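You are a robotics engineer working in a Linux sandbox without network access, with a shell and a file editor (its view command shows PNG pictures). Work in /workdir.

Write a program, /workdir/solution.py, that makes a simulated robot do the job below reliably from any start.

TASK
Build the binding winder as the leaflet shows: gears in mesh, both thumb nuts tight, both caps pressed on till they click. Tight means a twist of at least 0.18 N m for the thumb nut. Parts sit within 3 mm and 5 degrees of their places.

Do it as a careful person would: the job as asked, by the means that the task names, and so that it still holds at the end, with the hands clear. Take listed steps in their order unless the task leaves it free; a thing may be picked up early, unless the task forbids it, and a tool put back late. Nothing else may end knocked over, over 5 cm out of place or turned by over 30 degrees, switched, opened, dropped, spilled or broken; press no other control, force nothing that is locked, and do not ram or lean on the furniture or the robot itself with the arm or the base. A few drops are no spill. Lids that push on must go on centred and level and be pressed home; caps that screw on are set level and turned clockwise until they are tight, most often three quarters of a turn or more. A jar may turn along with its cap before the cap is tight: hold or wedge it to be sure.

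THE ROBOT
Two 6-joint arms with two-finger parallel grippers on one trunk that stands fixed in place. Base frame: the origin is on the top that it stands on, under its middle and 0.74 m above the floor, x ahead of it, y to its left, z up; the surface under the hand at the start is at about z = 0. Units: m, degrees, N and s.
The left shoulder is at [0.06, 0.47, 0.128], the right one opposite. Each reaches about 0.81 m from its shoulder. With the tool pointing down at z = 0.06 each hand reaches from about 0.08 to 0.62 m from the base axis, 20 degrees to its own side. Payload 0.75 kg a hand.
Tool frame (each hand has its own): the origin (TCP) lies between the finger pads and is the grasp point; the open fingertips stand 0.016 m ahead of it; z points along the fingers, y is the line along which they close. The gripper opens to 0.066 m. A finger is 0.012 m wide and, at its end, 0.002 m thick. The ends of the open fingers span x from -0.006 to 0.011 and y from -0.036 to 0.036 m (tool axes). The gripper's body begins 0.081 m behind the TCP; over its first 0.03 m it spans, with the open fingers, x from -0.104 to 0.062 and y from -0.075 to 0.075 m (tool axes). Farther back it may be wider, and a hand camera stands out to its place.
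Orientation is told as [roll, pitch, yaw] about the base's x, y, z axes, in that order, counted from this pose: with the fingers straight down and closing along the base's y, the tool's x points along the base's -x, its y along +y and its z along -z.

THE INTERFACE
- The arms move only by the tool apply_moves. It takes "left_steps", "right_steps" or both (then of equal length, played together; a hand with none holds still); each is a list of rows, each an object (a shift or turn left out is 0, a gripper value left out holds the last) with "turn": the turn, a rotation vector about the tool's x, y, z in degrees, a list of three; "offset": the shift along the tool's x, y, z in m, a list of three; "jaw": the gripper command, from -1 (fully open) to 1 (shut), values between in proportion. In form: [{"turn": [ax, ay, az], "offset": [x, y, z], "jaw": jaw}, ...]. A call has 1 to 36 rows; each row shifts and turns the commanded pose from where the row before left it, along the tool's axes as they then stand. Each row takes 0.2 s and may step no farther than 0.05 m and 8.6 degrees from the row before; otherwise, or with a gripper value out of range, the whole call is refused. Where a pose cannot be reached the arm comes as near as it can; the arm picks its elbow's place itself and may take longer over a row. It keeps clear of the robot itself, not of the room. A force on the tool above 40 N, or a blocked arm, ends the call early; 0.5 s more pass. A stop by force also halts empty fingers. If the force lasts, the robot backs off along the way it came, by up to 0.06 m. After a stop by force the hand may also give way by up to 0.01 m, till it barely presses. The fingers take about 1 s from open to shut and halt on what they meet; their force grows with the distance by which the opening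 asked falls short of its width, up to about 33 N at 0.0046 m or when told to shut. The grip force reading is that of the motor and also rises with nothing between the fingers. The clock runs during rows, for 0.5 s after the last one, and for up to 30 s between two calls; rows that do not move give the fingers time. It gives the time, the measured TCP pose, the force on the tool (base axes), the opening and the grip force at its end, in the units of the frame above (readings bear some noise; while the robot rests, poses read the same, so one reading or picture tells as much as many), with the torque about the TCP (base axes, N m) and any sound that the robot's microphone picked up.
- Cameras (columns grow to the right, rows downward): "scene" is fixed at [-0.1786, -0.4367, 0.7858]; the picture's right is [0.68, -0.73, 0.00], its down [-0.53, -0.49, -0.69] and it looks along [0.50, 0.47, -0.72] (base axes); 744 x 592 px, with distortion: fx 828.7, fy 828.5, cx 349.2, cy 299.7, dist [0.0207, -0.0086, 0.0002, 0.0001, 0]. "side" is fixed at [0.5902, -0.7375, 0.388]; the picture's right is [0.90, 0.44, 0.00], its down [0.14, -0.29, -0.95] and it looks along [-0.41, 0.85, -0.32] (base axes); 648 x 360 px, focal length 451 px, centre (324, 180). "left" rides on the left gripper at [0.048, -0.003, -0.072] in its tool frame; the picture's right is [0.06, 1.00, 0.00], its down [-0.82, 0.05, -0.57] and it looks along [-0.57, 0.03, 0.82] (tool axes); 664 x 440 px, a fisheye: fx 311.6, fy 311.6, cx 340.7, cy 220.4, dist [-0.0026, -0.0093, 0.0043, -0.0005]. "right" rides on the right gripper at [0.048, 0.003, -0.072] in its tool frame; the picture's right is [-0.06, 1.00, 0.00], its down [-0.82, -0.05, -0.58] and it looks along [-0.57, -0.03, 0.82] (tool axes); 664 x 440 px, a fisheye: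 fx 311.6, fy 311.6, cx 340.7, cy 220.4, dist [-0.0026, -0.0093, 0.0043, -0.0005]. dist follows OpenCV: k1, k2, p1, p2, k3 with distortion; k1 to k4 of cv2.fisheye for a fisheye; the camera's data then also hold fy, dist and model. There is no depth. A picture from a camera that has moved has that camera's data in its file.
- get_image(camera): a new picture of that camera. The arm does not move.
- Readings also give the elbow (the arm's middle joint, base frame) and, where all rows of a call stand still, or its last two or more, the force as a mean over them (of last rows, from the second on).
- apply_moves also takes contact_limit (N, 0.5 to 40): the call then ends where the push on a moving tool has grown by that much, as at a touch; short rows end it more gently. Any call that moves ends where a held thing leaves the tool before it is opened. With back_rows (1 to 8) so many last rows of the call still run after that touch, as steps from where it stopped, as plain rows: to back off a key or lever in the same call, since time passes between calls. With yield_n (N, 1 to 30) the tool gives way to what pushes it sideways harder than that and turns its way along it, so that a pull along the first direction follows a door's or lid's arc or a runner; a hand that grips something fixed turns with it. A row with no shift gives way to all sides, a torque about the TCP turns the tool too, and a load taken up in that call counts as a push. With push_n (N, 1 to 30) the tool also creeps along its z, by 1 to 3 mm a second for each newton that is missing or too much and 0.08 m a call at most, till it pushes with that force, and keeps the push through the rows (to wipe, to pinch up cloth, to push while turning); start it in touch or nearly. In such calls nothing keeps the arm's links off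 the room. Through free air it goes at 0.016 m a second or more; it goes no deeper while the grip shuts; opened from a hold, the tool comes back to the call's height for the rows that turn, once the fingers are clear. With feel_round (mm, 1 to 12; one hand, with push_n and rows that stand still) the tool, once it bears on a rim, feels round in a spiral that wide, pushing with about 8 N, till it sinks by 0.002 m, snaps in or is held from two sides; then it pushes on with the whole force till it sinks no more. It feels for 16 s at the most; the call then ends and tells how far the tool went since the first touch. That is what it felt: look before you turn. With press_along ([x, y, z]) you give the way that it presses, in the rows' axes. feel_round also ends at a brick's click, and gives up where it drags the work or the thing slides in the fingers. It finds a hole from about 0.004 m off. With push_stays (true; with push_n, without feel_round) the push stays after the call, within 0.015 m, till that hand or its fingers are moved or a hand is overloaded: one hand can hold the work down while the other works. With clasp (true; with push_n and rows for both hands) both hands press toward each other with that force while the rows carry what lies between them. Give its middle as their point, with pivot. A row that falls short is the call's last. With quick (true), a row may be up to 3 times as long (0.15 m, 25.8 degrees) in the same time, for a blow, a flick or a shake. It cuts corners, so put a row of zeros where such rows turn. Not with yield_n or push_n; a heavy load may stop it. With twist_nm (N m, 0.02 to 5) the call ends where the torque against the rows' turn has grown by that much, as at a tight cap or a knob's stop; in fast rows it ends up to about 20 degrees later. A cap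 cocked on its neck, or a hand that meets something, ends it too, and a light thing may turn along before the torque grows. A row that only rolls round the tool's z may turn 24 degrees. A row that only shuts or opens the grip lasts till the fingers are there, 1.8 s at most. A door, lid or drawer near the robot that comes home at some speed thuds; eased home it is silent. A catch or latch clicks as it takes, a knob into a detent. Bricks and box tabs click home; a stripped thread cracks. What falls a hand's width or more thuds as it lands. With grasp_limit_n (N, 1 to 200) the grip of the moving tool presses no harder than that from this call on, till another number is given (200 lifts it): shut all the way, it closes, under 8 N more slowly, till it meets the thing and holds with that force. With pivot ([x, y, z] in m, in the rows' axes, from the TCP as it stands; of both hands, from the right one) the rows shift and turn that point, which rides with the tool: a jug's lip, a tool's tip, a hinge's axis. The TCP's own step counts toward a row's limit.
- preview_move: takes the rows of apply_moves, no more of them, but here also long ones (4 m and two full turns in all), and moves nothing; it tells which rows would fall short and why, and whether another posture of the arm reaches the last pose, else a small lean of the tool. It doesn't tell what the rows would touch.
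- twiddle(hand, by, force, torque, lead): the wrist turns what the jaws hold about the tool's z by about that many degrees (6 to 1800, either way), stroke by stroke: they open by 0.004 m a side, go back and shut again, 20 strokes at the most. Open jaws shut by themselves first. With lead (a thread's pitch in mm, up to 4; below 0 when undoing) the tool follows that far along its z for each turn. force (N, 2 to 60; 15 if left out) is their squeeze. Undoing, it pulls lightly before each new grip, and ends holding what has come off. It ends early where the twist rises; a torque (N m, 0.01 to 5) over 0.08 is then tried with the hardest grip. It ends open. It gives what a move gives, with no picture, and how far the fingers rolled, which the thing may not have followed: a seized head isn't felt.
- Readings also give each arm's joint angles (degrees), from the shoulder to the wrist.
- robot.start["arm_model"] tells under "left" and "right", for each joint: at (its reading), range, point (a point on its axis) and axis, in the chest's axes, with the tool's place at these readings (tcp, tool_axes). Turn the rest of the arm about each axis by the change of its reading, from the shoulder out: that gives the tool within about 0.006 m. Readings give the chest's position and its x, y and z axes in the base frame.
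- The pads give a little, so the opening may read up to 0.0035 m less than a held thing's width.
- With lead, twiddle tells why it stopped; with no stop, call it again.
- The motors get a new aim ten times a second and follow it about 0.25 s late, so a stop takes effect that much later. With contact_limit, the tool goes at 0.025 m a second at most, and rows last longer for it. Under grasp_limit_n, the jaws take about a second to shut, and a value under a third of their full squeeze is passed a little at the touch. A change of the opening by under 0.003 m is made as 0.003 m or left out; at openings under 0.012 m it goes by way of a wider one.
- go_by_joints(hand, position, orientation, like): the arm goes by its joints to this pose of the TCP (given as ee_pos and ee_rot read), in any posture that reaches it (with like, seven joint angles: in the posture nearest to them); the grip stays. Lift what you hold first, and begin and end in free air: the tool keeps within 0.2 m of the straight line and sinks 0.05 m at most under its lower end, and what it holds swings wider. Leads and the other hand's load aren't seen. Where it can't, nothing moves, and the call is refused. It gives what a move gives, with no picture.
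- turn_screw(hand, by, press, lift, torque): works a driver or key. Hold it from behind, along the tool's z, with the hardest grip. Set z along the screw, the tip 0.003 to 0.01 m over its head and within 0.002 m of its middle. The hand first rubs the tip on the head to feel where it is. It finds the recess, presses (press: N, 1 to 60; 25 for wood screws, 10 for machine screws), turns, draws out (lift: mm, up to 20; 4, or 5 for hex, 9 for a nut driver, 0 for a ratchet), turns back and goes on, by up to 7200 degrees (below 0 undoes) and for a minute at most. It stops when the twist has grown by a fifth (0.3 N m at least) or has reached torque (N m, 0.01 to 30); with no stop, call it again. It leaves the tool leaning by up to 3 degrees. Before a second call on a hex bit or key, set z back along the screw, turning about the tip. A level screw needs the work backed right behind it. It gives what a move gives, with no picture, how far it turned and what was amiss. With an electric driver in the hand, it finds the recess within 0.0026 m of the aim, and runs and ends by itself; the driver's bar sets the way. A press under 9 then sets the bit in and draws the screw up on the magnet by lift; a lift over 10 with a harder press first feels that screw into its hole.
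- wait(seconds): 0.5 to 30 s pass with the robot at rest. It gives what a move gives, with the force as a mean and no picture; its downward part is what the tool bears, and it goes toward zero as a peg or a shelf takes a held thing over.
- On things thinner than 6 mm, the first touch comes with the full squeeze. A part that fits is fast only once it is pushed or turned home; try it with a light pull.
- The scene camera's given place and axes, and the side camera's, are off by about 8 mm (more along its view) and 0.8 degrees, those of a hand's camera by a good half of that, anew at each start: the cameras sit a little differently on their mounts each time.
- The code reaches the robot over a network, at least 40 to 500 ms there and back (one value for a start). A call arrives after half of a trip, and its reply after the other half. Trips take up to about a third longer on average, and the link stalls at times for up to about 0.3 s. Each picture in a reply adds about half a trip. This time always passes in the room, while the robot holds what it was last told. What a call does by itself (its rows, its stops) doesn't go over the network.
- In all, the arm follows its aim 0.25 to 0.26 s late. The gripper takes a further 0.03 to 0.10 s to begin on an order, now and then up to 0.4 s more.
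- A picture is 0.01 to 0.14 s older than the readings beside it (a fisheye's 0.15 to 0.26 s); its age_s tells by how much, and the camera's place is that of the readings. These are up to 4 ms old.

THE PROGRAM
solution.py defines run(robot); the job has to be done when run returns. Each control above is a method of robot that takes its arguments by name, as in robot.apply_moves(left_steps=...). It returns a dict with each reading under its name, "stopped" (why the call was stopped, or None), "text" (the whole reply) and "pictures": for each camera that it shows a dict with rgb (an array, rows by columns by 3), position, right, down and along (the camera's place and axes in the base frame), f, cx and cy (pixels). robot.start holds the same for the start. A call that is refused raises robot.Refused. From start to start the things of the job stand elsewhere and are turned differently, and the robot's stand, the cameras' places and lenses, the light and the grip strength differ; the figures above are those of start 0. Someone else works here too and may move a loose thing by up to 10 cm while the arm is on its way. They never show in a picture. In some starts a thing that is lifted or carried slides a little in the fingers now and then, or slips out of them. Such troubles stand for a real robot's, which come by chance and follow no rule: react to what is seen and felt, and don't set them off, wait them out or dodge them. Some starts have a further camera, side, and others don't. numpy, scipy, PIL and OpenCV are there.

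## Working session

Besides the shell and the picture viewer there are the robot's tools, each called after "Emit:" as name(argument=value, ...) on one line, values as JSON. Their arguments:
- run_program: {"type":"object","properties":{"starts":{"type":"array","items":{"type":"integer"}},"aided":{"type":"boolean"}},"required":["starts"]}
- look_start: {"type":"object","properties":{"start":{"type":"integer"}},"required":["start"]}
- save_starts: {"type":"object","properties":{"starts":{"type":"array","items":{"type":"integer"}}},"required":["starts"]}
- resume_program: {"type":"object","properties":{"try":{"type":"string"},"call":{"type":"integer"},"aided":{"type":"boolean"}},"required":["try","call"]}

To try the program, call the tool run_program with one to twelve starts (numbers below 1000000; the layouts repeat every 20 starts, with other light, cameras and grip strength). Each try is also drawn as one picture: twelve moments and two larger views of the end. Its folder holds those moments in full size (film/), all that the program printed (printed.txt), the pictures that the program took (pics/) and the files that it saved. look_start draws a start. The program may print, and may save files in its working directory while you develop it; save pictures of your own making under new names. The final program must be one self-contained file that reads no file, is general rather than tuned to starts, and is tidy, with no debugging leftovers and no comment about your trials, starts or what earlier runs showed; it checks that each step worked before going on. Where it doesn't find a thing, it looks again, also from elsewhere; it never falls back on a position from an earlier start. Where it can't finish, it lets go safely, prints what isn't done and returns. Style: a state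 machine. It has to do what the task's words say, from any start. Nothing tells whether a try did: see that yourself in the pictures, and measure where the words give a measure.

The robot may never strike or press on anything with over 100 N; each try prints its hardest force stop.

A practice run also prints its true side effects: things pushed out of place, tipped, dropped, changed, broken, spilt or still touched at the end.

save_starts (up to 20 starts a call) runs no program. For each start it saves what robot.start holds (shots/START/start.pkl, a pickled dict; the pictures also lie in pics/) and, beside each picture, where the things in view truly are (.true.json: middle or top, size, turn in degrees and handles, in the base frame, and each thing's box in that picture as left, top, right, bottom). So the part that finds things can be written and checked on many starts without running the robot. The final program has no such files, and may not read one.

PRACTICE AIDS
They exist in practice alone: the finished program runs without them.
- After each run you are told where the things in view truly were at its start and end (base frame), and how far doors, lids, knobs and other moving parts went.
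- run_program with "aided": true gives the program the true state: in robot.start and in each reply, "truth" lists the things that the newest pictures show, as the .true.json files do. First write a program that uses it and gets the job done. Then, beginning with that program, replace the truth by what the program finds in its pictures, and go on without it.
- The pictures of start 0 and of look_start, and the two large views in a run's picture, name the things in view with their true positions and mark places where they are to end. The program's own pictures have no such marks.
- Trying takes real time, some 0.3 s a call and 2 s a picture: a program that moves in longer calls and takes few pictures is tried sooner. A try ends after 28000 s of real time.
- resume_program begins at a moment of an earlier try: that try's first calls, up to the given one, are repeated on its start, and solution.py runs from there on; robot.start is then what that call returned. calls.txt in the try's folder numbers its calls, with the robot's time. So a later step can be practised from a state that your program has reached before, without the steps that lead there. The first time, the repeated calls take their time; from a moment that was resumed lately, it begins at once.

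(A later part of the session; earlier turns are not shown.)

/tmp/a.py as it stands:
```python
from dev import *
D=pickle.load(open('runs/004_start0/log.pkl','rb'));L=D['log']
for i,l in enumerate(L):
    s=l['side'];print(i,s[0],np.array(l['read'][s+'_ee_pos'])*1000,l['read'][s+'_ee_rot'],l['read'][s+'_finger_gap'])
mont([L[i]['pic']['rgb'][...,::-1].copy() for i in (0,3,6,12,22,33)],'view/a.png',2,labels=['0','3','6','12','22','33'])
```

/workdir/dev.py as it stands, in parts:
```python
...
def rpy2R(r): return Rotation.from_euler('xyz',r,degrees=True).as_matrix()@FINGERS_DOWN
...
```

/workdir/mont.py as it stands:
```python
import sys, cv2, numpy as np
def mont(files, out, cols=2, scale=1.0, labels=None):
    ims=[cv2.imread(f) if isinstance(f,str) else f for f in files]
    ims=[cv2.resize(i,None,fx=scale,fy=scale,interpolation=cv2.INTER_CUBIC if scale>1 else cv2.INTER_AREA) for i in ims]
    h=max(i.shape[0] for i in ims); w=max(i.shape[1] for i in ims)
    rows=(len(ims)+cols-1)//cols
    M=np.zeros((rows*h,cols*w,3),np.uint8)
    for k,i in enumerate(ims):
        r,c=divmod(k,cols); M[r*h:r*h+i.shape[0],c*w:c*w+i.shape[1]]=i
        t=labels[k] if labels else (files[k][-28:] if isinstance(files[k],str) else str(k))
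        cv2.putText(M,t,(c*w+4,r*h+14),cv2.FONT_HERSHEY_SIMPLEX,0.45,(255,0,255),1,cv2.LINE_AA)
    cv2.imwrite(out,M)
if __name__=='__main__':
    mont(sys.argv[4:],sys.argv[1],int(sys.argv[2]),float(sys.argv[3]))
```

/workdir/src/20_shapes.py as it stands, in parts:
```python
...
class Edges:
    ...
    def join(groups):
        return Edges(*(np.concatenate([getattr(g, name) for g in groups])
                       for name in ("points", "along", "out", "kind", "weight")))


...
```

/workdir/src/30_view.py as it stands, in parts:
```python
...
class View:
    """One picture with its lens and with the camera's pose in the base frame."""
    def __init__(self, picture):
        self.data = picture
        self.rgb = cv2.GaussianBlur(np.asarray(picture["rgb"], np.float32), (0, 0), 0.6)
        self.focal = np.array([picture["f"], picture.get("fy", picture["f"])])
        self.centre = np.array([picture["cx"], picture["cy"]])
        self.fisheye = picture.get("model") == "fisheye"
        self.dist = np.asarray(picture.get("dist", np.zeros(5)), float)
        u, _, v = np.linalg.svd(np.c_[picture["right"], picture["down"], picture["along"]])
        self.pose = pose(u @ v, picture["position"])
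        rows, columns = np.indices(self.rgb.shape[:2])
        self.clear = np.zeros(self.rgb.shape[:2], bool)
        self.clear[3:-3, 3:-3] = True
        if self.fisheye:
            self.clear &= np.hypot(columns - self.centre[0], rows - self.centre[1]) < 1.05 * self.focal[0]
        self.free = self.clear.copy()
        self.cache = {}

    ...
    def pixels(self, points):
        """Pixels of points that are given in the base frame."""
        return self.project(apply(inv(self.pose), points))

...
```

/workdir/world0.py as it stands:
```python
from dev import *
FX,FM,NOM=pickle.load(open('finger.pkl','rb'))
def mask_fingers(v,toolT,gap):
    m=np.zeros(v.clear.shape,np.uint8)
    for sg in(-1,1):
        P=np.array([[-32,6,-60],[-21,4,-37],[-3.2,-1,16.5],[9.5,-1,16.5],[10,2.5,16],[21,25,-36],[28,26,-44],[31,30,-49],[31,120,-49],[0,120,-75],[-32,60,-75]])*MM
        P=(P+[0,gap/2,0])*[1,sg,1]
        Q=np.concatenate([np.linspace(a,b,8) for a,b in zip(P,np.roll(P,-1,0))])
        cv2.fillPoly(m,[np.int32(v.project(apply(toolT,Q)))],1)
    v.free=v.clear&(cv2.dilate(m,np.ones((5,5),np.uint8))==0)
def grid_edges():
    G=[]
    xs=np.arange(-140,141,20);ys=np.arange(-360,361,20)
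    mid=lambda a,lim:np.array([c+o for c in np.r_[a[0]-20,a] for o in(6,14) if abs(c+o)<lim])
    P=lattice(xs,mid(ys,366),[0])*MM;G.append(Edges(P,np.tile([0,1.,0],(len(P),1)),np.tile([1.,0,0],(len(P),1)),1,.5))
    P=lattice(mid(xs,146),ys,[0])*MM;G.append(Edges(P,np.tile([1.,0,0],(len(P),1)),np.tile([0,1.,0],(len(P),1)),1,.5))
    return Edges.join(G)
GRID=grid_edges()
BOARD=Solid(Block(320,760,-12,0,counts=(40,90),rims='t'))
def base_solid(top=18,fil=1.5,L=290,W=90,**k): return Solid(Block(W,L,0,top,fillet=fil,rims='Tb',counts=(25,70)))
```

View /workdir/view/a.png

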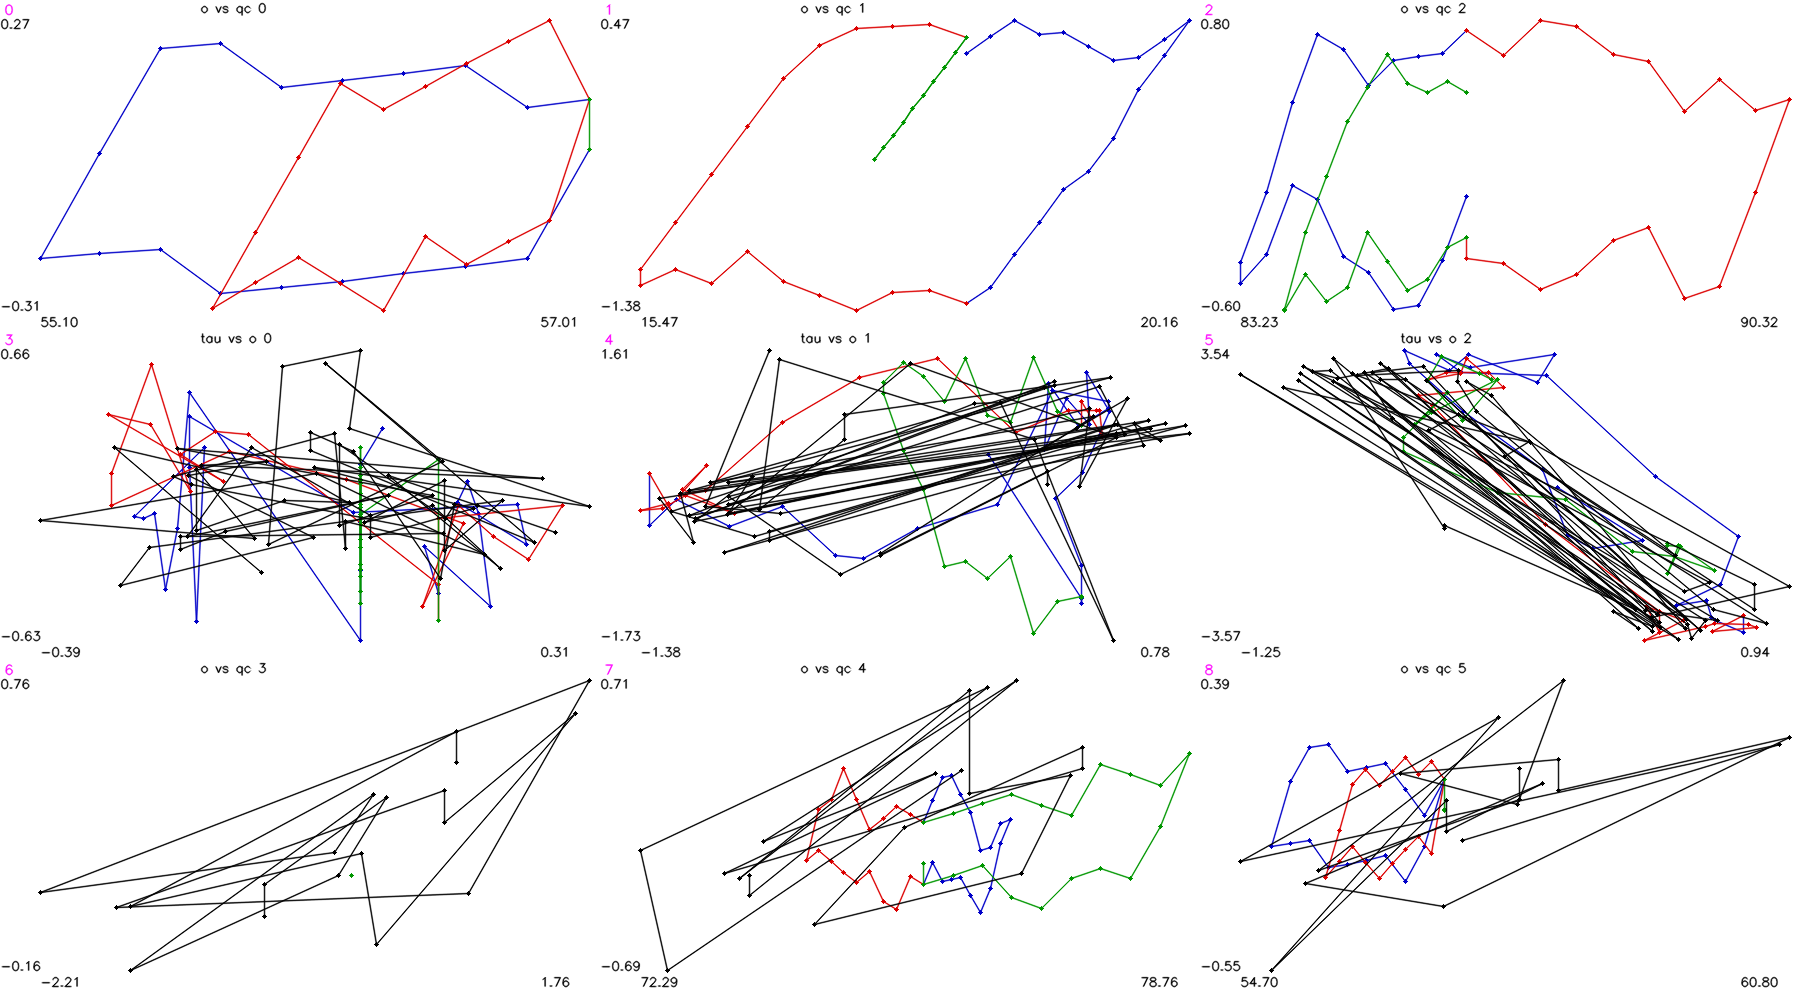

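```bash
cd /workdir; cp /tmp/a.py t.py; python3 t.py
```

```text
0 l [298.3  54.2 220.8] [0.2, 0.1, -0.2] 0.0661
1 l [300.   50.6 141.5] [-0.2, -0.1, -0.1] 0.0661
2 l [300.8  50.  105.5] [-0.6, -0.3, -0.1] 0.0661
3 l [300.  149.6  96.1] [0.4, 0.3, 0.0] 0.0661
4 l [299.  -30.5  99.6] [-0.1, 0.0, -0.2] 0.0661
5 l [251.3  49.5  94.1] [0.7, 0.3, -0.1] 0.0661
6 l [298.3  50.6 101.3] [-0.5, 0.0, 59.6] 0.0661
7 l [298.7  50.1 101.1] [0.2, -0.1, -59.7] 0.0661
8 l [300.2 149.1  96.9] [-0.4, 0.4, -89.6] 0.0661
9 l [298.3 101.7 102.4] [-0.1, 24.5, -0.5] 0.0661
10 l [248.9 100.8  85.6] [0.8, -24.7, 0.0] 0.0661
11 l [439.3 102.6  90.4] [-0.3, -0.2, 0.2] 0.0661
12 l [419.8   8.3  80.5] [-0.1, 0.0, -0.2] 0.0661
13 l [440.3 168.   60.5] [-0.3, 1.1, -44.7] 0.0661
14 l [369.3 307.2  67.2] [-0.2, 0.7, -0.4] 0.0661
15 l [368.7 307.8  70.8] [-0.6, 20.1, 29.2] 0.0661
16 l [321.8 307.1  47.8] [-0.5, -24.7, 0.9] 0.0661
17 l [368.  238.7  50.4] [-0.3, -0.3, -0.2] 0.0661
18 l [368.5 237.9  50.5] [-0.2, -0.4, -49.7] 0.0661
19 l [477.8 258.4  50.9] [-0.4, 0.1, -0.4] 0.0661
20 l [460.1 257.8  34.3] [0.0, -24.0, 0.3] 0.0661
21 l [299.7 210.5 113.2] [0.5, 0.4, 0.0] 0.0661
22 l [181.7  50.8  99.7] [-0.2, -0.4, 0.0] 0.0661
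23 l [182.6  47.8  73.9] [0.2, -0.7, -49.6] 0.0661
24 l [167.2  21.6  83.3] [0.5, 0.1, -78.6] 0.0661
25 l [171.2   3.7  84.6] [0.4, -0.5, -41.4] 0.0661
26 l [234.1 116.8 141.5] [0.1, -0.3, -11.8] 0.0661
27 l [380.5 346.1 242.8] [-0.5, -0.3, -11.5] 0.0661
28 r [ 299.2 -101.   220.6] [-0.1, 0.0, 0.0] 0.0661
29 r [298.5  -3.1  99.9] [-0.6, 0.1, -0.1] 0.0661
30 r [300.9  56.7  98.8] [-0.4, 0.0, 0.0] 0.0661
31 r [ 299.7 -102.4   93.5] [-0.9, 0.3, -0.3] 0.0661
32 r [ 299.1 -103.2   93.3] [0.0, 0.8, 69.8] 0.0661
33 r [ 359.9 -178.1   49.9] [0.1, -0.1, 0.2] 0.0661
34 r [ 359.6 -178.4   49.7] [0.0, -0.1, 49.8] 0.0661
35 r [ 457.6 -164.1   50.1] [0.1, 0.0, 0.1] 0.0661
36 r [ 440.1 -163.5   42.4] [0.0, -19.0, 19.6] 0.0661
37 r [ 359.5 -341.6   87.1] [-0.1, 0.0, 0.0] 0.0661
38 r [ 360.2 -341.1   74.3] [-0.2, -0.9, 59.9] 0.0661
39 r [ 330.3 -342.4   69.3] [0.4, -24.9, -0.6] 0.0661
40 r [ 356.9 -342.7   80.1] [0.3, 25.0, -39.6] 0.0661
41 r [ 212.7 -223.4  104.4] [-0.7, 0.3, -0.1] 0.0661
42 r [ 211.9 -222.2   89.5] [-0.2, 24.3, -0.2] 0.0661
43 r [ 214.4 -219.7   88.4] [0.0, 0.3, 69.3] 0.0661
44 r [ 199.5 -222.9   89.3] [-1.1, -24.1, -23.5] 0.0661
45 r [ 300.8 -234.6  147.8] [-0.5, 1.1, 5.8] 0.0661
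46 r [ 301.  -233.3  148. ] [-0.6, 1.5, 5.8] 0.05
47 r [ 301.3 -233.   148.3] [-0.6, 1.4, 5.8] 0.0329
48 r [ 301.4 -232.9  148.6] [-0.5, 1.4, 5.8] 0.0161
49 r [ 301.6 -232.8  148.7] [-0.5, 1.4, 5.8] 0.0
```

View /workdir/view/a.png

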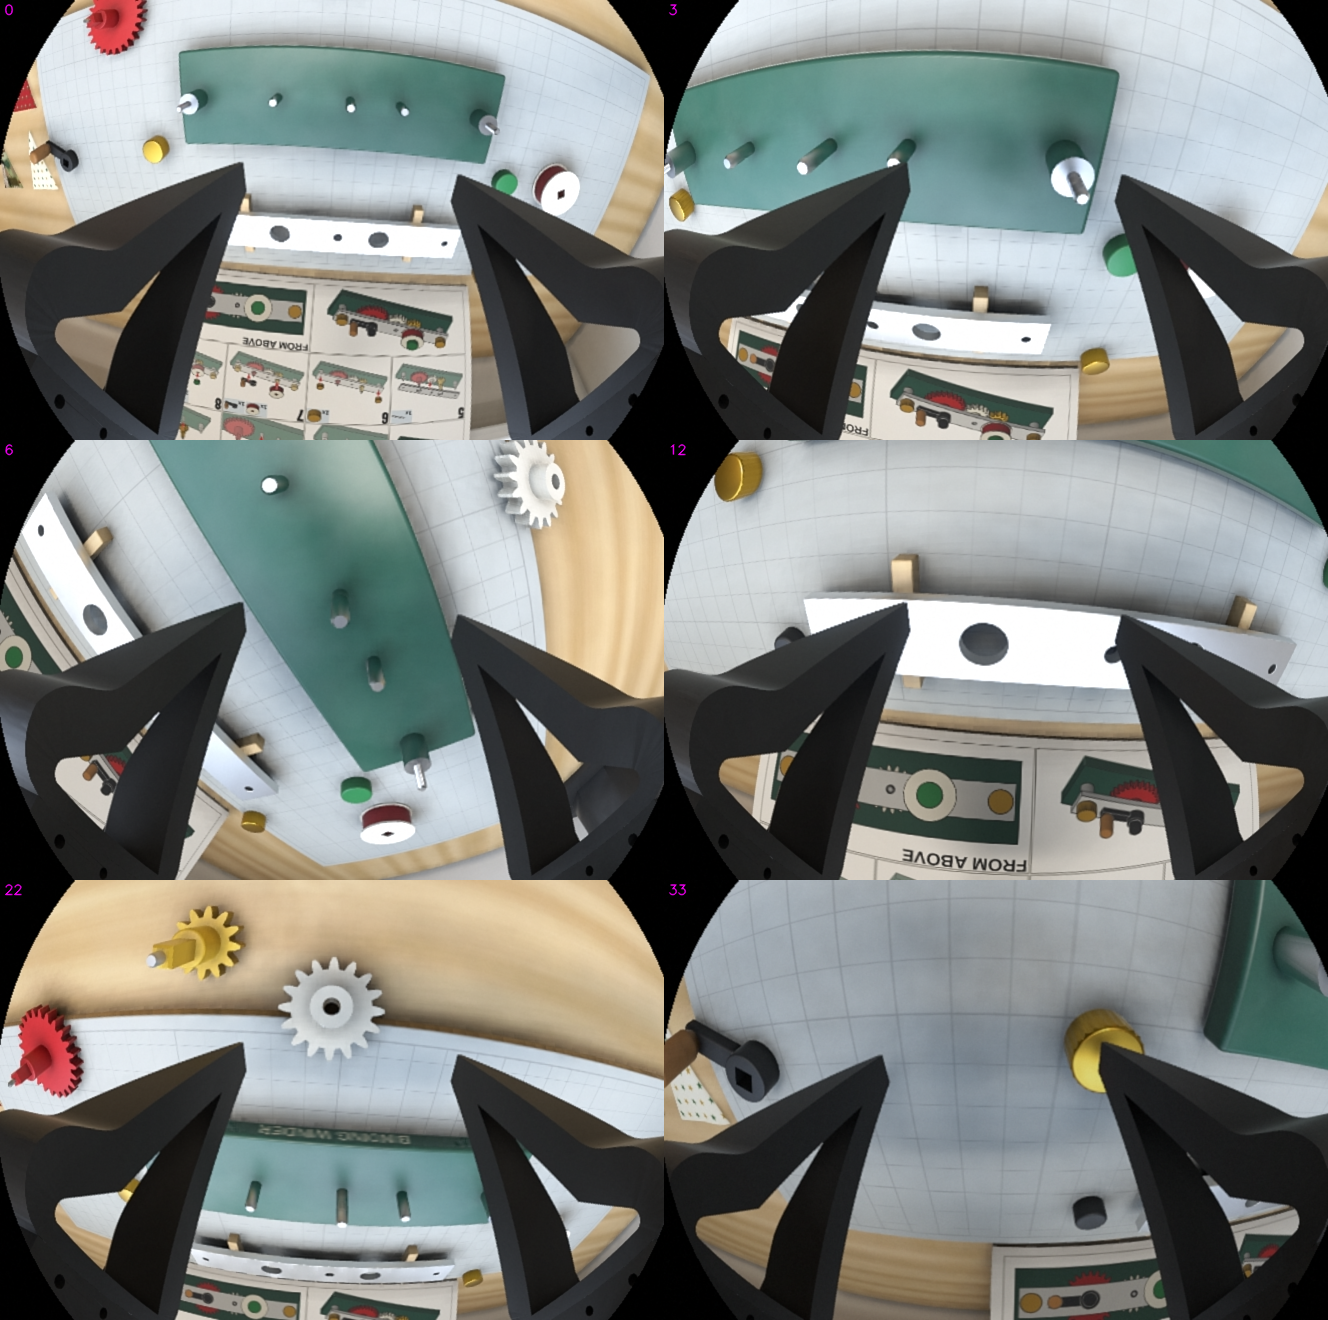

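```bash
cd /workdir; cat > t.py <<'E'
from dev import *
np.set_printoptions(precision=4)
for s in (0,7):
  d=pickle.load(open(f'shots/{s}/start.pkl','rb'))
  if s==0: print([k for k in d])
  for side in('left','right'):
    m=d['arm_model'][side]
    for k in m: print(s,side,k,json.dumps(m[k]))
  print(d['chest position'],d['chest axes'])
print({k:v for k,v in d['pictures']['left'].items() if k!='rgb'})
for s in range(20):
  d=pickle.load(open(f'shots/{s}/start.pkl','rb'));print(s,d['left_ee_pos'],d['left_ee_rot'],d['right_ee_pos'],d['right_ee_rot'],d['arm_model']['left']['point'][0],list(d['pictures']))
E
python3 t.py; cat runs/005_start6/calls.txt | tail -5; tail -20 runs/005_start6/printed.txt
```

```text
['stopped', 'text', 'clock', 'left_ee_pos', 'left_ee_rot', 'left_wrist_force', 'left_torque', 'left_finger_gap', 'left_gripper_force', 'left_joint angles', 'left_elbow', 'right_ee_pos', 'right_ee_rot', 'right_wrist_force', 'right_torque', 'right_finger_gap', 'right_gripper_force', 'right_joint angles', 'right_elbow', 'chest position', 'chest axes', 'pictures', 'arm_model']
0 left at [52.05, 18.51, 0.0, 58.16, 0.01, 104.26, 51.78]
0 left range [[-175.0, 175.0], [-104.0, 70.0], [0.0, 0.0], [2.0, 178.0], [-175.0, 175.0], [-105.0, 126.0], [-175.0, 175.0]]
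0 left point [[0.06, 0.47, -0.048], [0.06, 0.47, 0.0], [0.06, 0.47, 0.0], [0.1533, 0.3504, 0.2656], [0.273, 0.1969, 0.3117], [0.3328, 0.1202, 0.3348], [0.3318, 0.1215, 0.23]]
0 left axis [[0.0, 0.0, -1.0], [0.7885, 0.615, 0.0], [0.0, 0.0, 0.0], [0.7885, 0.615, 0.0], [-0.5984, 0.7673, -0.2306], [0.7886, 0.615, -0.0002], [0.0101, -0.0126, 0.9999]]
0 left slides [false, false, false, false, false, false, false]
0 left tcp [0.3309, 0.1227, 0.1351]
0 left tool_axes [[-0.9999, 0.004, 0.0093], [0.0041, 0.9999, 0.0126], [-0.0093, 0.0126, -0.9999]]
0 right at [39.04, 0.49, 0.0, 89.41, 0.1, 90.97, 38.74]
0 right range [[-175.0, 175.0], [-104.0, 70.0], [0.0, 0.0], [2.0, 178.0], [-175.0, 175.0], [-105.0, 126.0], [-175.0, 175.0]]
0 right point [[0.06, -0.47, -0.048], [0.06, -0.47, 0.0], [0.06, -0.47, 0.0], [0.1083, -0.4309, 0.2995], [0.2636, -0.3049, 0.2999], [0.3413, -0.2419, 0.3], [0.3399, -0.2428, 0.1953]]
0 right axis [[0.0, 0.0, 1.0], [-0.6299, 0.7767, 0.0], [0.0, 0.0, 0.0], [-0.6299, 0.7767, 0.0], [0.7767, 0.6299, 0.0018], [-0.6299, 0.7767, 0.0017], [-0.0129, -0.0083, -0.9999]]
0 right slides [false, false, false, false, false, false, false]
0 right tcp [0.3388, -0.2436, 0.1003]
0 right tool_axes [[-0.9999, -0.0044, 0.0121], [-0.0045, 1.0, -0.0082], [-0.0121, -0.0083, -0.9999]]
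[-0.0001, 0.0, 0.128] [[1.0, 0.0, 0.0], [0.0, 1.0, 0.0], [0.0, 0.0, 1.0]]
7 left at [52.92, 22.31, 0.0, 55.29, -0.01, 103.31, 52.67]
7 left range [[-175.0, 175.0], [-104.0, 70.0], [0.0, 0.0], [2.0, 178.0], [-175.0, 175.0], [-105.0, 126.0], [-175.0, 175.0]]
7 left point [[0.06, 0.47, -0.048], [0.06, 0.47, 0.0], [0.06, 0.47, 0.0], [0.1619, 0.3352, 0.255], [0.2796, 0.1793, 0.2979], [0.3385, 0.1014, 0.3194], [0.3375, 0.1028, 0.2147]]
7 left axis [[0.0, 0.0, -1.0], [0.7978, 0.6029, 0.0], [0.0, 0.0, 0.0], [0.7978, 0.6029, 0.0], [-0.5888, 0.7792, -0.2148], [0.7978, 0.6029, 0.0002], [0.0093, -0.0127, 0.9999]]
7 left slides [false, false, false, false, false, false, false]
7 left tcp [0.3367, 0.104, 0.1197]
7 left tool_axes [[-1.0, 0.0036, 0.0086], [0.0037, 0.9999, 0.0127], [-0.0085, 0.0127, -0.9999]]
7 right at [49.53, 3.29, 0.0, 69.95, 0.03, 107.69, 49.24]
7 right range [[-175.0, 175.0], [-104.0, 70.0], [0.0, 0.0], [2.0, 178.0], [-175.0, 175.0], [-105.0, 126.0], [-175.0, 175.0]]
7 right point [[0.06, -0.47, -0.048], [0.06, -0.47, 0.0], [0.06, -0.47, 0.0], [0.1098, -0.4117, 0.2961], [0.2341, -0.266, 0.3538], [0.2962, -0.1932, 0.3827], [0.2951, -0.1944, 0.2779]]
7 right axis [[0.0, 0.0, 1.0], [-0.7607, 0.6491, 0.0], [0.0, 0.0, 0.0], [-0.7607, 0.6491, 0.0], [0.6215, 0.7284, 0.2885], [-0.7608, 0.649, 0.0005], [-0.0109, -0.012, -0.9999]]
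7 right slides [false, false, false, false, false, false, false]
7 right tcp [0.2941, -0.1956, 0.1829]
7 right tool_axes [[-0.9999, -0.0043, 0.0101], [-0.0044, 0.9999, -0.0119], [-0.0101, -0.012, -0.9999]]
[-0.0001, 0.0, 0.128] [[1.0, 0.0004, 0.0], [-0.0004, 1.0, 0.0], [0.0, 0.0, 1.0]]
{'position': array([0.2891, 0.1003, 0.3197]), 'right': array([-0.0566,  0.9983,  0.0126]), 'down': array([0.8218, 0.0394, 0.5683]), 'along': array([ 0.5669,  0.0425, -0.8227]), 'f': 311.6, 'cx': 340.7, 'cy': 220.4, 'fy': 311.6, 'dist': array([-0.0026, -0.0093,  0.0043, -0.0005]), 'model': 'fisheye', 'age_s': 0.221}
0 [0.3311, 0.1227, 0.2631] [0.7, 0.5, -0.2] [0.3388, -0.2439, 0.2282] [-0.5, 0.7, 0.3] [0.06, 0.47, -0.048] ['scene', 'right', 'left', 'side']
1 [0.3652, 0.2017, 0.2279] [0.5, 0.7, -0.2] [0.3261, -0.1344, 0.227] [-0.7, 0.6, 0.2] [0.06, 0.47, -0.048] ['scene', 'right', 'left', 'side']
2 [0.3273, 0.1316, 0.2544] [0.8, 0.6, -0.2] [0.3292, -0.128, 0.2648] [-0.7, 0.6, 0.3] [0.06, 0.47, -0.048] ['scene', 'right', 'left', 'side']
3 [0.3239, 0.1398, 0.2274] [0.7, 0.4, -0.2] [0.3253, -0.1364, 0.2584] [-0.7, 0.6, 0.2] [0.06, 0.47, -0.048] ['scene', 'right', 'left', 'side']
4 [0.3173, 0.1548, 0.228] [0.6, 0.5, -0.1] [0.3395, -0.0961, 0.251] [-0.7, 0.6, 0.3] [0.06, 0.47, -0.048] ['scene', 'right', 'left', 'side']
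5 [0.3398, 0.0939, 0.2273] [0.7, 0.5, -0.3] [0.3205, -0.1483, 0.2518] [-0.6, 0.5, 0.3] [0.06, 0.47, -0.048] ['scene', 'right', 'left', 'side']
6 [0.3635, 0.2047, 0.2276] [0.6, 0.7, -0.2] [0.3234, -0.1401, 0.228] [-0.6, 0.5, 0.2] [0.06, 0.47, -0.048] ['scene', 'right', 'left', 'side']
7 [0.3367, 0.104, 0.2477] [0.7, 0.5, -0.2] [0.2942, -0.1954, 0.311] [-0.7, 0.6, 0.3] [0.06, 0.47, -0.048] ['scene', 'right', 'left', 'side']
8 [0.3508, 0.2264, 0.228] [0.6, 0.7, -0.2] [0.3412, -0.09, 0.2266] [-0.8, 0.6, 0.2] [0.06, 0.47, -0.048] ['scene', 'right', 'left', 'side']
9 [0.3101, 0.1683, 0.2279] [0.7, 0.5, -0.1] [0.3445, -0.0765, 0.2266] [-0.8, 0.6, 0.0] [0.06, 0.47, -0.048] ['scene', 'right', 'left', 'side']
10 [0.3182, 0.2716, 0.2904] [0.5, 0.5, -0.1] [0.2807, -0.0659, 0.2775] [-0.7, 0.3, 0.2] [0.06, 0.47, -0.048] ['scene', 'right', 'left', 'side']
11 [0.3194, 0.1496, 0.2693] [0.6, 0.6, -0.3] [0.2715, -0.0975, 0.2808] [-0.8, 0.4, 0.3] [0.06, 0.47, -0.048] ['scene', 'right', 'left', 'side']
12 [0.3338, 0.2513, 0.2286] [0.5, 0.6, -0.1] [0.288, -0.023, 0.2267] [-0.8, 0.4, 0.3] [0.06, 0.47, -0.048] ['scene', 'right', 'left', 'side']
13 [0.3058, 0.1771, 0.2661] [0.5, 0.5, -0.2] [0.338, -0.0992, 0.2267] [-0.8, 0.6, 0.3] [0.06, 0.47, -0.048] ['scene', 'right', 'left', 'side']
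14 [0.3501, 0.0397, 0.2261] [0.8, 0.7, -0.3] [0.3337, -0.2515, 0.2508] [-0.6, 0.6, 0.2] [0.06, 0.47, -0.048] ['scene', 'right', 'left', 'side']
15 [0.3471, 0.0591, 0.2261] [0.8, 0.6, -0.3] [0.3157, -0.1565, 0.2276] [-0.7, 0.6, 0.3] [0.06, 0.47, -0.048] ['scene', 'right', 'left', 'side']
16 [0.3195, 0.149, 0.2273] [0.7, 0.6, -0.2] [0.3656, -0.2012, 0.2283] [-0.6, 0.5, 0.3] [0.06, 0.47, -0.048] ['scene', 'right', 'left', 'side']
17 [0.3614, 0.2094, 0.2278] [0.6, 0.6, -0.1] [0.3433, -0.0845, 0.248] [-0.6, 0.6, 0.3] [0.06, 0.47, -0.048] ['scene', 'right', 'left', 'side']
18 [0.3206, 0.148, 0.2541] [0.7, 0.7, -0.3] [0.3372, -0.1038, 0.2512] [-0.8, 0.6, 0.4] [0.06, 0.47, -0.048] ['scene', 'right', 'left', 'side']
19 [0.3277, 0.1297, 0.2276] [0.7, 0.5, -0.3] [0.3635, -0.204, 0.2281] [-0.6, 0.7, 0.3] [0.06, 0.47, -0.048] ['scene', 'right', 'left', 'side']
154 164.0 s apply_moves
155 164.9 s apply_moves
156 165.8 s apply_moves
157 166.7 s apply_moves
158 168.0 s apply_moves
```

```bash
cd /workdir; df -h . | tail -1; du -sh runs shots; ls runs/004_start0 runs/004_start0/pics | head -20; cat runs/004_start0/pics/*1_left.json | head -c 700; echo; cat > t.py <<'E'
from dev import *
for s in range(20):
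    T={}
    for c in('scene','left','right','side'):
        try:
            for t in json.load(open(f'shots/{s}/pics/000_{c}.true.json'))['things']:T[(t['name'],tuple(t['centre']))]=t
        except FileNotFoundError:pass
    ab={'large gear':'L','small gear':'S','middle gear':'M','crank':'K','binding reel':'R','thumb nut':'N','crank cap':'kc','reel cap':'rc','winder leaflet':'leaf'}
    print(s,' '.join(f"{ab[t['name']]}({t['centre'][0]*1000:.0f},{t['centre'][1]*1000:.0f}{',t%d'%t['tilt'] if t['tilt'] else ''}{',y%d'%t['yaw'] if ab[t['name']] in('K','leaf') else ''})" for k,t in sorted(T.items()) if t['name'] in ab))
E
python3 t.py
```

```text
/dev/vda        252G  1.6G   80G   2% /
86M	runs
108M	shots
runs/004_start0:
calls.txt
film
film.png
log.pkl
pics
printed.txt
solution.py

runs/004_start0/pics:
000_left.json
000_left.png
000_right.json
000_right.png
000_scene.json
000_scene.png
000_side.json
000_side.png
005_left.json
005_left.png
{"position": [0.2721, 0.0899, 0.1725], "right": [0.8333, 0.5529, 0.0035], "down": [0.4501, -0.682, 0.5765], "along": [0.3212, -0.4788, -0.8171], "f": 311.6, "cx": 340.7, "cy": 220.4, "fy": 311.6, "dist": [-0.0026, -0.0093, 0.0043, -0.0005], "model": "fisheye", "age_s": 0.18}{"position": [0.3354, 0.2732, 0.122], "right": [0.7248, 0.689, -0.0037], "down": [0.563, -0.589, 0.5798], "along": [0.3973, -0.4223, -0.8148], "f": 311.6, "cx": 340.7, "cy": 220.4, "fy": 311.6, "dist": [-0.0026, -0.0093, 0.0043, -0.0005], "model": "fisheye", "age_s": 0.182}
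0 R(367,302) K(360,-305,y-117) kc(461,-119) L(214,-177) M(181,42,t22) rc(371,231) S(150,-28) N(358,-137) N(499,248) leaf(629,33,y-91)
1 R(417,385) K(370,-262,y158) kc(495,-39) L(265,-195) M(210,290) rc(392,238) S(230,463) N(438,-113) N(456,272) leaf(625,100,y-90)
2 R(346,314) K(379,-310,y-146) kc(497,-136) L(278,-224) M(171,327,t16) rc(467,264) S(210,418) N(396,183) N(405,-145) leaf(625,50,y-90)
3 R(410,407) K(523,-225,t17,y-172) kc(390,-141) L(193,-187) M(192,119) rc(331,234) S(292,338) N(375,241) N(377,7) leaf(625,50,y-90)
4 R(420,345) K(374,-290,y-5) kc(442,-115) L(175,-65,t15) M(206,407) rc(456,233) S(292,450,t25) N(373,231) N(381,55) leaf(623,56,y-90)
5 R(461,399) K(385,-242,y139) kc(391,-150) L(167,-115,t12) M(164,28,t14) rc(444,251) S(158,185) N(368,247) N(438,-134) leaf(631,53,y-90)
6 R(406,282) K(412,-197,y-143) kc(384,-68) L(158,-85,t10) M(151,142) rc(390,71) S(302,386) N(322,226) N(390,-125) leaf(627,31,y-89)
7 R(369,279) K(349,-279,y-57) kc(408,-168) L(247,-201) M(167,285,t15) rc(386,142) S(215,125) N(394,2) N(471,-161) leaf(625,50,y-90)
8 R(430,332) K(463,-238,y-84) kc(498,26) L(260,-212) M(196,350) rc(453,249) S(161,146) N(380,224) N(495,-123) leaf(625,32,y-90)
9 R(472,329) K(466,-301,y102) kc(399,61) L(154,-124,t10) M(309,353) rc(353,258) S(193,398) N(384,-77) N(397,204) leaf(625,50,y-90)
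10 R(432,358) K(404,-260,y-1) kc(499,-21) L(158,79,t11) M(275,299) rc(455,273) S(222,-45) N(336,324) N(381,-26) leaf(628,111,y-89)
11 R(466,369) K(422,-308,y8) kc(482,-155) L(300,-235) M(227,424) rc(444,249) S(202,84) N(350,255) N(441,-155) leaf(629,45,y-91)
12 R(313,334) K(386,-221,y-15) kc(388,-54) L(179,109,t17) M(204,332) rc(425,255) S(163,213,t18) N(330,229) N(495,-156) leaf(625,50,y-90)
13 R(396,374) K(384,-172,y-77) kc(382,-76) L(222,-249) M(196,315) rc(425,255) S(222,5) N(477,268) N(497,-103) leaf(629,28,y-89)
14 R(457,358) K(412,-297,y55) kc(474,-131) L(241,-258) M(154,46) rc(461,250) S(199,130) N(363,-129) N(377,136) leaf(625,50,y-90)
15 R(445,379) K(401,-316,y93) kc(355,-119) L(216,-221) M(253,325) rc(386,266) S(167,38) N(385,-3) N(497,-23) leaf(625,50,y-90)
16 R(500,328) K(470,-297,y-117) kc(482,-164) L(204,-62) M(253,370) rc(340,234) S(207,272) N(377,29) N(391,-42) leaf(623,26,y-90)
17 R(360,389) K(346,-210,y7) kc(473,-119) L(175,-125,t15) M(226,361) rc(434,236) S(210,237) N(350,255) N(400,-161) leaf(625,50,y-90)
18 R(424,338) K(312,-303,y-29) kc(471,-150) L(150,13) M(199,356) rc(381,34) S(205,225) N(320,260) N(358,-156) leaf(630,12,y-89)
19 R(463,369) K(420,-279,y-127) kc(394,-77) L(281,-240) M(156,286) rc(389,190) S(309,379) N(382,28) N(443,229) leaf(625,50,y-90)
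```

```bash
cd /workdir; mkdir -p old; mv an3.py ba.py cal_*.py e1.py e2.py e3.py lib0.py v0.py world0.py old/; cp -r src old/src0
cat > src/10_geometry.py <<'E'
import itertools

import cv2
import numpy as np
from scipy.spatial.transform import Rotation

MM = 0.001
DEG = np.pi / 180
X, Y, UP = np.eye(3)
FINGERS_DOWN = np.diag([-1.0, 1.0, -1.0])


class Trouble(Exception):
    """A step did not work; the job looks at the state of things and goes on from there."""


# ---------------------------------------------------------------- geometry
# Poses are 4 x 4 matrices. Most of these helpers also take stacks of them.

def pose(rot=np.eye(3), pos=(0, 0, 0)):
    T = np.zeros(np.broadcast_shapes(np.shape(rot)[:-2], np.shape(pos)[:-1]) + (4, 4))
    T[..., :3, :3], T[..., :3, 3], T[..., 3, 3] = rot, pos, 1.0
    return T


def shift(pos):
    return pose(pos=pos)


def inv(T):
    back = np.swapaxes(T[..., :3, :3], -1, -2)
    return pose(back, -(back @ T[..., :3, 3:])[..., 0])


def apply(T, points):
    """Moves a set of points by a pose, or by each pose of a stack."""
    offset = T[..., None, :3, 3] if np.ndim(points) > 1 else T[..., :3, 3]
    return np.asarray(points) @ np.swapaxes(T[..., :3, :3], -1, -2) + offset


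def turn(vector):
    vector = np.asarray(vector, float)
    angle = norm(vector)[..., None, None] + 1e-12
    skew = np.cross(np.eye(3), vector[..., None, :]) / angle
    return np.eye(3) + np.sin(angle) * skew + (1 - np.cos(angle)) * skew @ skew


def turn_of(rot):
    return Rotation.from_matrix(rot.reshape(-1, 3, 3)).as_rotvec().reshape(rot.shape[:-1])


def spin(axis, angle):
    return pose(turn(np.asarray(angle)[..., None] * axis))


def nudge(x):
    """The pose of a six-vector: a rotation vector, then a shift."""
    return pose(turn(x[..., :3]), x[..., 3:6])


def nudge_of(T):
    return np.concatenate([turn_of(T[..., :3, :3]), T[..., :3, 3]], -1)


def adjoint(T):
    """Carries a small six-vector from the frame T into the frame that T is given in."""
    rot = T[:3, :3]
    return np.block([[rot, 0 * rot], [np.cross(np.eye(3), T[:3, 3]) @ rot, rot]])


def between(A, B, share):
    """Poses on the straight way from A to B."""
    share = np.asarray(share)[..., None]
    return pose(A[:3, :3] @ turn(share * turn_of(A[:3, :3].T @ B[:3, :3])), A[:3, 3] + share * (B - A)[:3, 3])


def upright(pos=(0, 0, 0), yaw=0.0):
    return shift(pos) @ spin(UP, yaw)


def frame(axes, pos):
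    """The pose whose axes come nearest to three rounded ones."""
    u, _, v = np.linalg.svd(np.transpose(axes))
    return pose(u @ v, pos)


def yaw_of(T):
    return np.arctan2(T[..., 1, 0] - T[..., 0, 1], T[..., 0, 0] + T[..., 1, 1])


def tilt_of(T):
    return np.arccos(np.clip(T[..., 2, 2], -1, 1))


def wrap(angle, period=2 * np.pi):
    return (angle + period / 2) % period - period / 2


def norm(v):
    return np.sqrt(dot(v, v))


def unit(v):
    return v / (norm(v)[..., None] + 1e-12)


def dot(a, b):
    return np.einsum("...i,...i", a, b)


def angle_about(axis, a, b):
    """The turn about an axis that takes a towards b."""
    return np.arctan2(dot(axis, np.cross(a, b)), dot(a, b) - dot(a, axis) * dot(b, axis))


def lattice(*axes):
    return np.array(list(itertools.product(*axes)), float)


def span(half, step):
    """Evenly spaced values from -half to half, with zero among them."""
    count = int(half / step + 1e-9)
    return step * np.arange(-count, count + 1)


def spreads(angles, shifts):
    """A six-vector of degrees and mm."""
    return np.r_[np.broadcast_to(angles, 3) * DEG, np.broadcast_to(shifts, 3) * MM]


def stiffness(angles, shifts):
    """The information matrix of a pose known to so many degrees and mm."""
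    return np.diag(spreads(angles, shifts) ** -2.0)

E
cat > src/50_kinematics.py <<'E'

# ---------------------------------------------------------------- kinematics

class Chain:
    """One arm's geometry: waist, shoulder, elbow and three wrist joints whose axes meet."""
    USED = [0, 1, 3, 4, 5, 6]

    def __init__(self, model, chest):
        self.at = np.radians(model["at"])[self.USED]
        self.range = np.radians(model["range"])[self.USED]
        self.points = apply(chest, np.array(model["point"])[self.USED])
        self.axes = unit(np.array(model["axis"])[self.USED]) @ chest[:3, :3].T
        self.tool = chest @ frame(model["tool_axes"], model["tcp"])
        self.wrist = apply(inv(self.tool), self.points[4])

    def joint(self, index, change):
        rot = turn(change[..., None] * self.axes[index])
        return pose(rot, self.points[index] - rot @ self.points[index])

    def links(self, q):
        """How each link has moved from where the model has it."""
        moves = [self.joint(index, q[..., index] - self.at[index]) for index in range(6)]
        return list(itertools.accumulate(moves, np.matmul))

    def forward(self, q):
        return self.links(q)[5] @ self.tool

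    def inverse(self, T):
        """The joint angles for a tool pose, elbow up; not numbers where it is out of reach."""
        axes, shoulder, elbow, wrist = self.axes, *self.points[[1, 2, 4]]
        goal = apply(T, self.wrist) - shoulder
        waist = angle_about(axes[0], wrist - shoulder, goal)
        goal = (turn(-waist[..., None] * axes[0]) @ goal[..., None])[..., 0]
        upper, fore = elbow - shoulder, wrist - elbow
        bend = angle_about(axes[2], upper, fore)
        cosine = (dot(goal, goal) - upper @ upper - fore @ fore) / (2 * norm(upper) * norm(fore))
        fold = np.sign(bend) * np.arccos(np.clip(cosine, -1, 1)) - bend
        lift = angle_about(axes[1], upper + turn(fold[..., None] * axes[2]) @ fore, goal)
        arm = self.joint(0, waist) @ self.joint(1, lift) @ self.joint(2, fold)
        rest = (inv(arm) @ T @ inv(self.tool))[..., :3, :3]
        pointing = rest @ axes[5]
        crook = angle_about(axes[4], axes[3], axes[5])
        pitch = np.sign(crook) * np.arccos(np.clip(pointing @ axes[3], -1, 1)) - crook
        twist = angle_about(axes[3], turn(pitch[..., None] * axes[4]) @ axes[5], pointing)
        rest = inv(self.joint(3, twist) @ self.joint(4, pitch))[..., :3, :3] @ rest
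        roll = angle_about(axes[5], axes[4], rest @ axes[4])
        q = wrap(self.at + np.stack([waist, lift, fold, twist, pitch, roll], -1))
        return np.where(np.abs(cosine[..., None]) < 1, q, np.nan)

    def room(self, q):
        """The least angle between any joint and the end of its range."""
        return np.nan_to_num(np.minimum(q - self.range[:, 0], self.range[:, 1] - q).min(-1), nan=-1.0)


class Calibration:
    """Where the hand truly is for given joint readings, learnt from what its camera sees.

    The unknowns are the joints' offsets, the place of the arm's foot and that of the hand on its flange."""
    NOISE = spreads(0.12, 0.35)

    def __init__(self, chain):
        self.chain = chain
        self.x = np.zeros(18)
        self.prior = np.diag(np.r_[np.full(6, 3 * DEG), spreads((0.5, 0.5, 6), (30, 30, 3)), spreads(0.5, 2)] ** -2.0)
        self.information = self.prior
        self.sightings = []
        self.local = np.eye(4)

    def model(self, q, x):
        return nudge(x[..., 6:12]) @ self.chain.forward(q + x[..., :6]) @ nudge(x[..., 12:])

    def tool(self, q):
        return self.model(q, self.x) @ self.local

    def joints(self, T):
        flange = inv(nudge(self.x[6:12])) @ T @ inv(nudge(self.x[12:]) @ self.local)
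        return self.chain.inverse(flange) - self.x[:6]

    def slopes(self, q):
        varied = self.model(q[..., None, :], self.x + 1e-5 * np.eye(18))
        return np.swapaxes(nudge_of(inv(self.model(q, self.x))[..., None, :, :] @ varied), -1, -2) / 1e-5

    def doubt(self, q):
        """The covariance of the tool's pose, in its own frame."""
        slopes = self.slopes(q)
        return slopes @ np.linalg.solve(self.information, slopes.T) + np.diag((2 * self.NOISE) ** 2)

    def learn(self, q, tool, covariance):
        weight = np.linalg.inv(covariance + np.diag(self.NOISE ** 2))
        self.sightings = self.sightings[:8] + self.sightings[8:][-30:] + [(q, tool, weight)]
        self.solve()

    def solve(self):
        q, tools, weights = map(np.array, zip(*self.sightings))
        trust = np.ones(len(q))
        for sweep in range(5):
            misses, slopes = nudge_of(inv(self.model(q, self.x)) @ tools), self.slopes(q)
            if sweep > 1:
                trust = 1 / (1 + np.einsum("ni,nij,nj->n", misses, weights, misses) / 15)
            pulls = np.swapaxes(slopes, 1, 2) @ weights * trust[:, None, None]
            self.information = self.prior + (pulls @ slopes).sum(0)
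            push = np.einsum("nij,nj->i", pulls, misses) - self.prior @ self.x
            self.x = self.x + np.linalg.solve(self.information, push)

    def pin(self, q, tool):
        """Makes the model agree exactly with the newest sighting."""
        self.local = inv(self.model(q, self.x)) @ tool

    def rebase(self, change):
        self.sightings = [(q, change @ tool, weight) for q, tool, weight in self.sightings]
        self.x[6:12] = nudge_of(change @ nudge(self.x[6:12]))

E
cat > t.py <<'E'
from dev import *
d=pickle.load(open('shots/0/start.pkl','rb'))
rng=np.random.default_rng(0)
for side in('left','right'):
    ch=Chain(d['arm_model'][side],frame(d['chest axes'],d['chest position']))
    q=ch.at+rng.normal(size=(1000,6))*[.3,.2,.2,.2,.2,.7]
    t=time.time();T=ch.forward(q);q2=ch.inverse(T);print(time.time()-t,np.nanmax(np.abs(q2-q),0)/DEG,np.isnan(q2).any(1).sum(),np.nanmax(np.abs(ch.forward(np.nan_to_num(q2))-T)[~np.isnan(q2[:,0]),:3,3])*1000)
    print(ch.inverse(pose(rpy2R(d[side+'_ee_rot']),d[side+'_ee_pos']))/DEG,d[side+'_joint angles'])
    t=time.time();[ch.inverse(T[0]) for _ in range(100)];print((time.time()-t)*10,'ms')
    for r in(.5,.54,.56,.57,.58,.59,.6):print(r,ch.inverse(pose(FINGERS_DOWN,[.06+r,ch.points[0][1],.06]))/DEG)
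E
sed -i 's/pose(u @ v, picture\["position"\])/frame([picture["right"], picture["down"], picture["along"]], picture["position"])/; /u, _, v = np.linalg.svd(np.c_/d' src/30_view.py; python3 t.py
```

```text
0.008142232894897461 [0.02 0.08 0.17 0.01 0.08 0.02] 0 0.1098715335007272
[ 52.03  18.52  58.14  -0.   104.23  51.78] [52.0, 18.5, 0.0, 58.2, 0.0, 104.3, 51.8]
0.48299312591552734 ms
0.5 [-0.   32.97 74.01 -0.   73.07 -0.04]
0.54 [-0.   41.9  58.06 -0.   80.1  -0.04]
0.56 [-0.   47.49 47.71 -0.   84.86 -0.04]
0.57 [-0.   50.9  41.27 -0.   87.89 -0.04]
0.58 [-0.   55.18 33.05 -0.   91.82 -0.04]
0.59 [-0.   62.63 18.43 -0.   98.99 -0.04]
0.6 [nan nan nan nan nan nan]
0.004631519317626953 [0.03 0.02 0.03 0.03 0.01 0.03] 0 0.1000397942498843
[39.    0.48 89.44  0.08 90.97 38.66] [39.0, 0.5, 0.0, 89.4, 0.1, 91.0, 38.7]
0.48105955123901367 ms
0.5 [ 0.01 32.97 74.    0.   73.08 -0.04]
0.54 [ 0.01 41.89 58.05  0.   80.1  -0.04]
0.56 [ 0.01 47.48 47.7   0.   84.86 -0.04]
0.57 [ 0.01 50.89 41.26  0.   87.89 -0.04]
0.58 [ 0.01 55.18 33.04  0.   91.83 -0.04]
0.59 [ 0.01 62.63 18.4   0.   99.01 -0.04]
0.6 [nan nan nan nan nan nan]
```

```bash
cd /workdir; cat > t.py <<'E'
from dev import *
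ims=[]
for s in (0,12):
  d=pickle.load(open(f'shots/{s}/start.pkl','rb'))
  for c in('side','scene'):
    v=View(d['pictures'][c]);im=cv2.resize(d['pictures'][c]['rgb'][...,::-1],None,fx=1.3,fy=1.3)
    for side in('left','right'):
        T=pose(rpy2R(d[side+'_ee_rot']),d[side+'_ee_pos'])
        for z in(-.081,-.111):
            P=np.array([[-.104,-.075,z],[.062,-.075,z],[.062,.075,z],[-.104,.075,z]])
            cv2.polylines(im,[np.int32(v.pixels(apply(T,P))*1.3)],True,(255,0,255),1)
    y0=.033 if s==0 else .05
    for ang in(20,):
        P=np.array([[.53,y0-.21,0],[.53,y0+.21,0],[.53+.265*np.tan(ang*DEG),y0+.21,.265],[.53+.265*np.tan(ang*DEG),y0-.21,.265]])
        cv2.polylines(im,[np.int32(v.pixels(P)*1.3)],True,(0,0,255),1)
    ims.append(im)
mont(ims,'view/a.png',2)
E
python3 t.py
```

```text
(no output)
```

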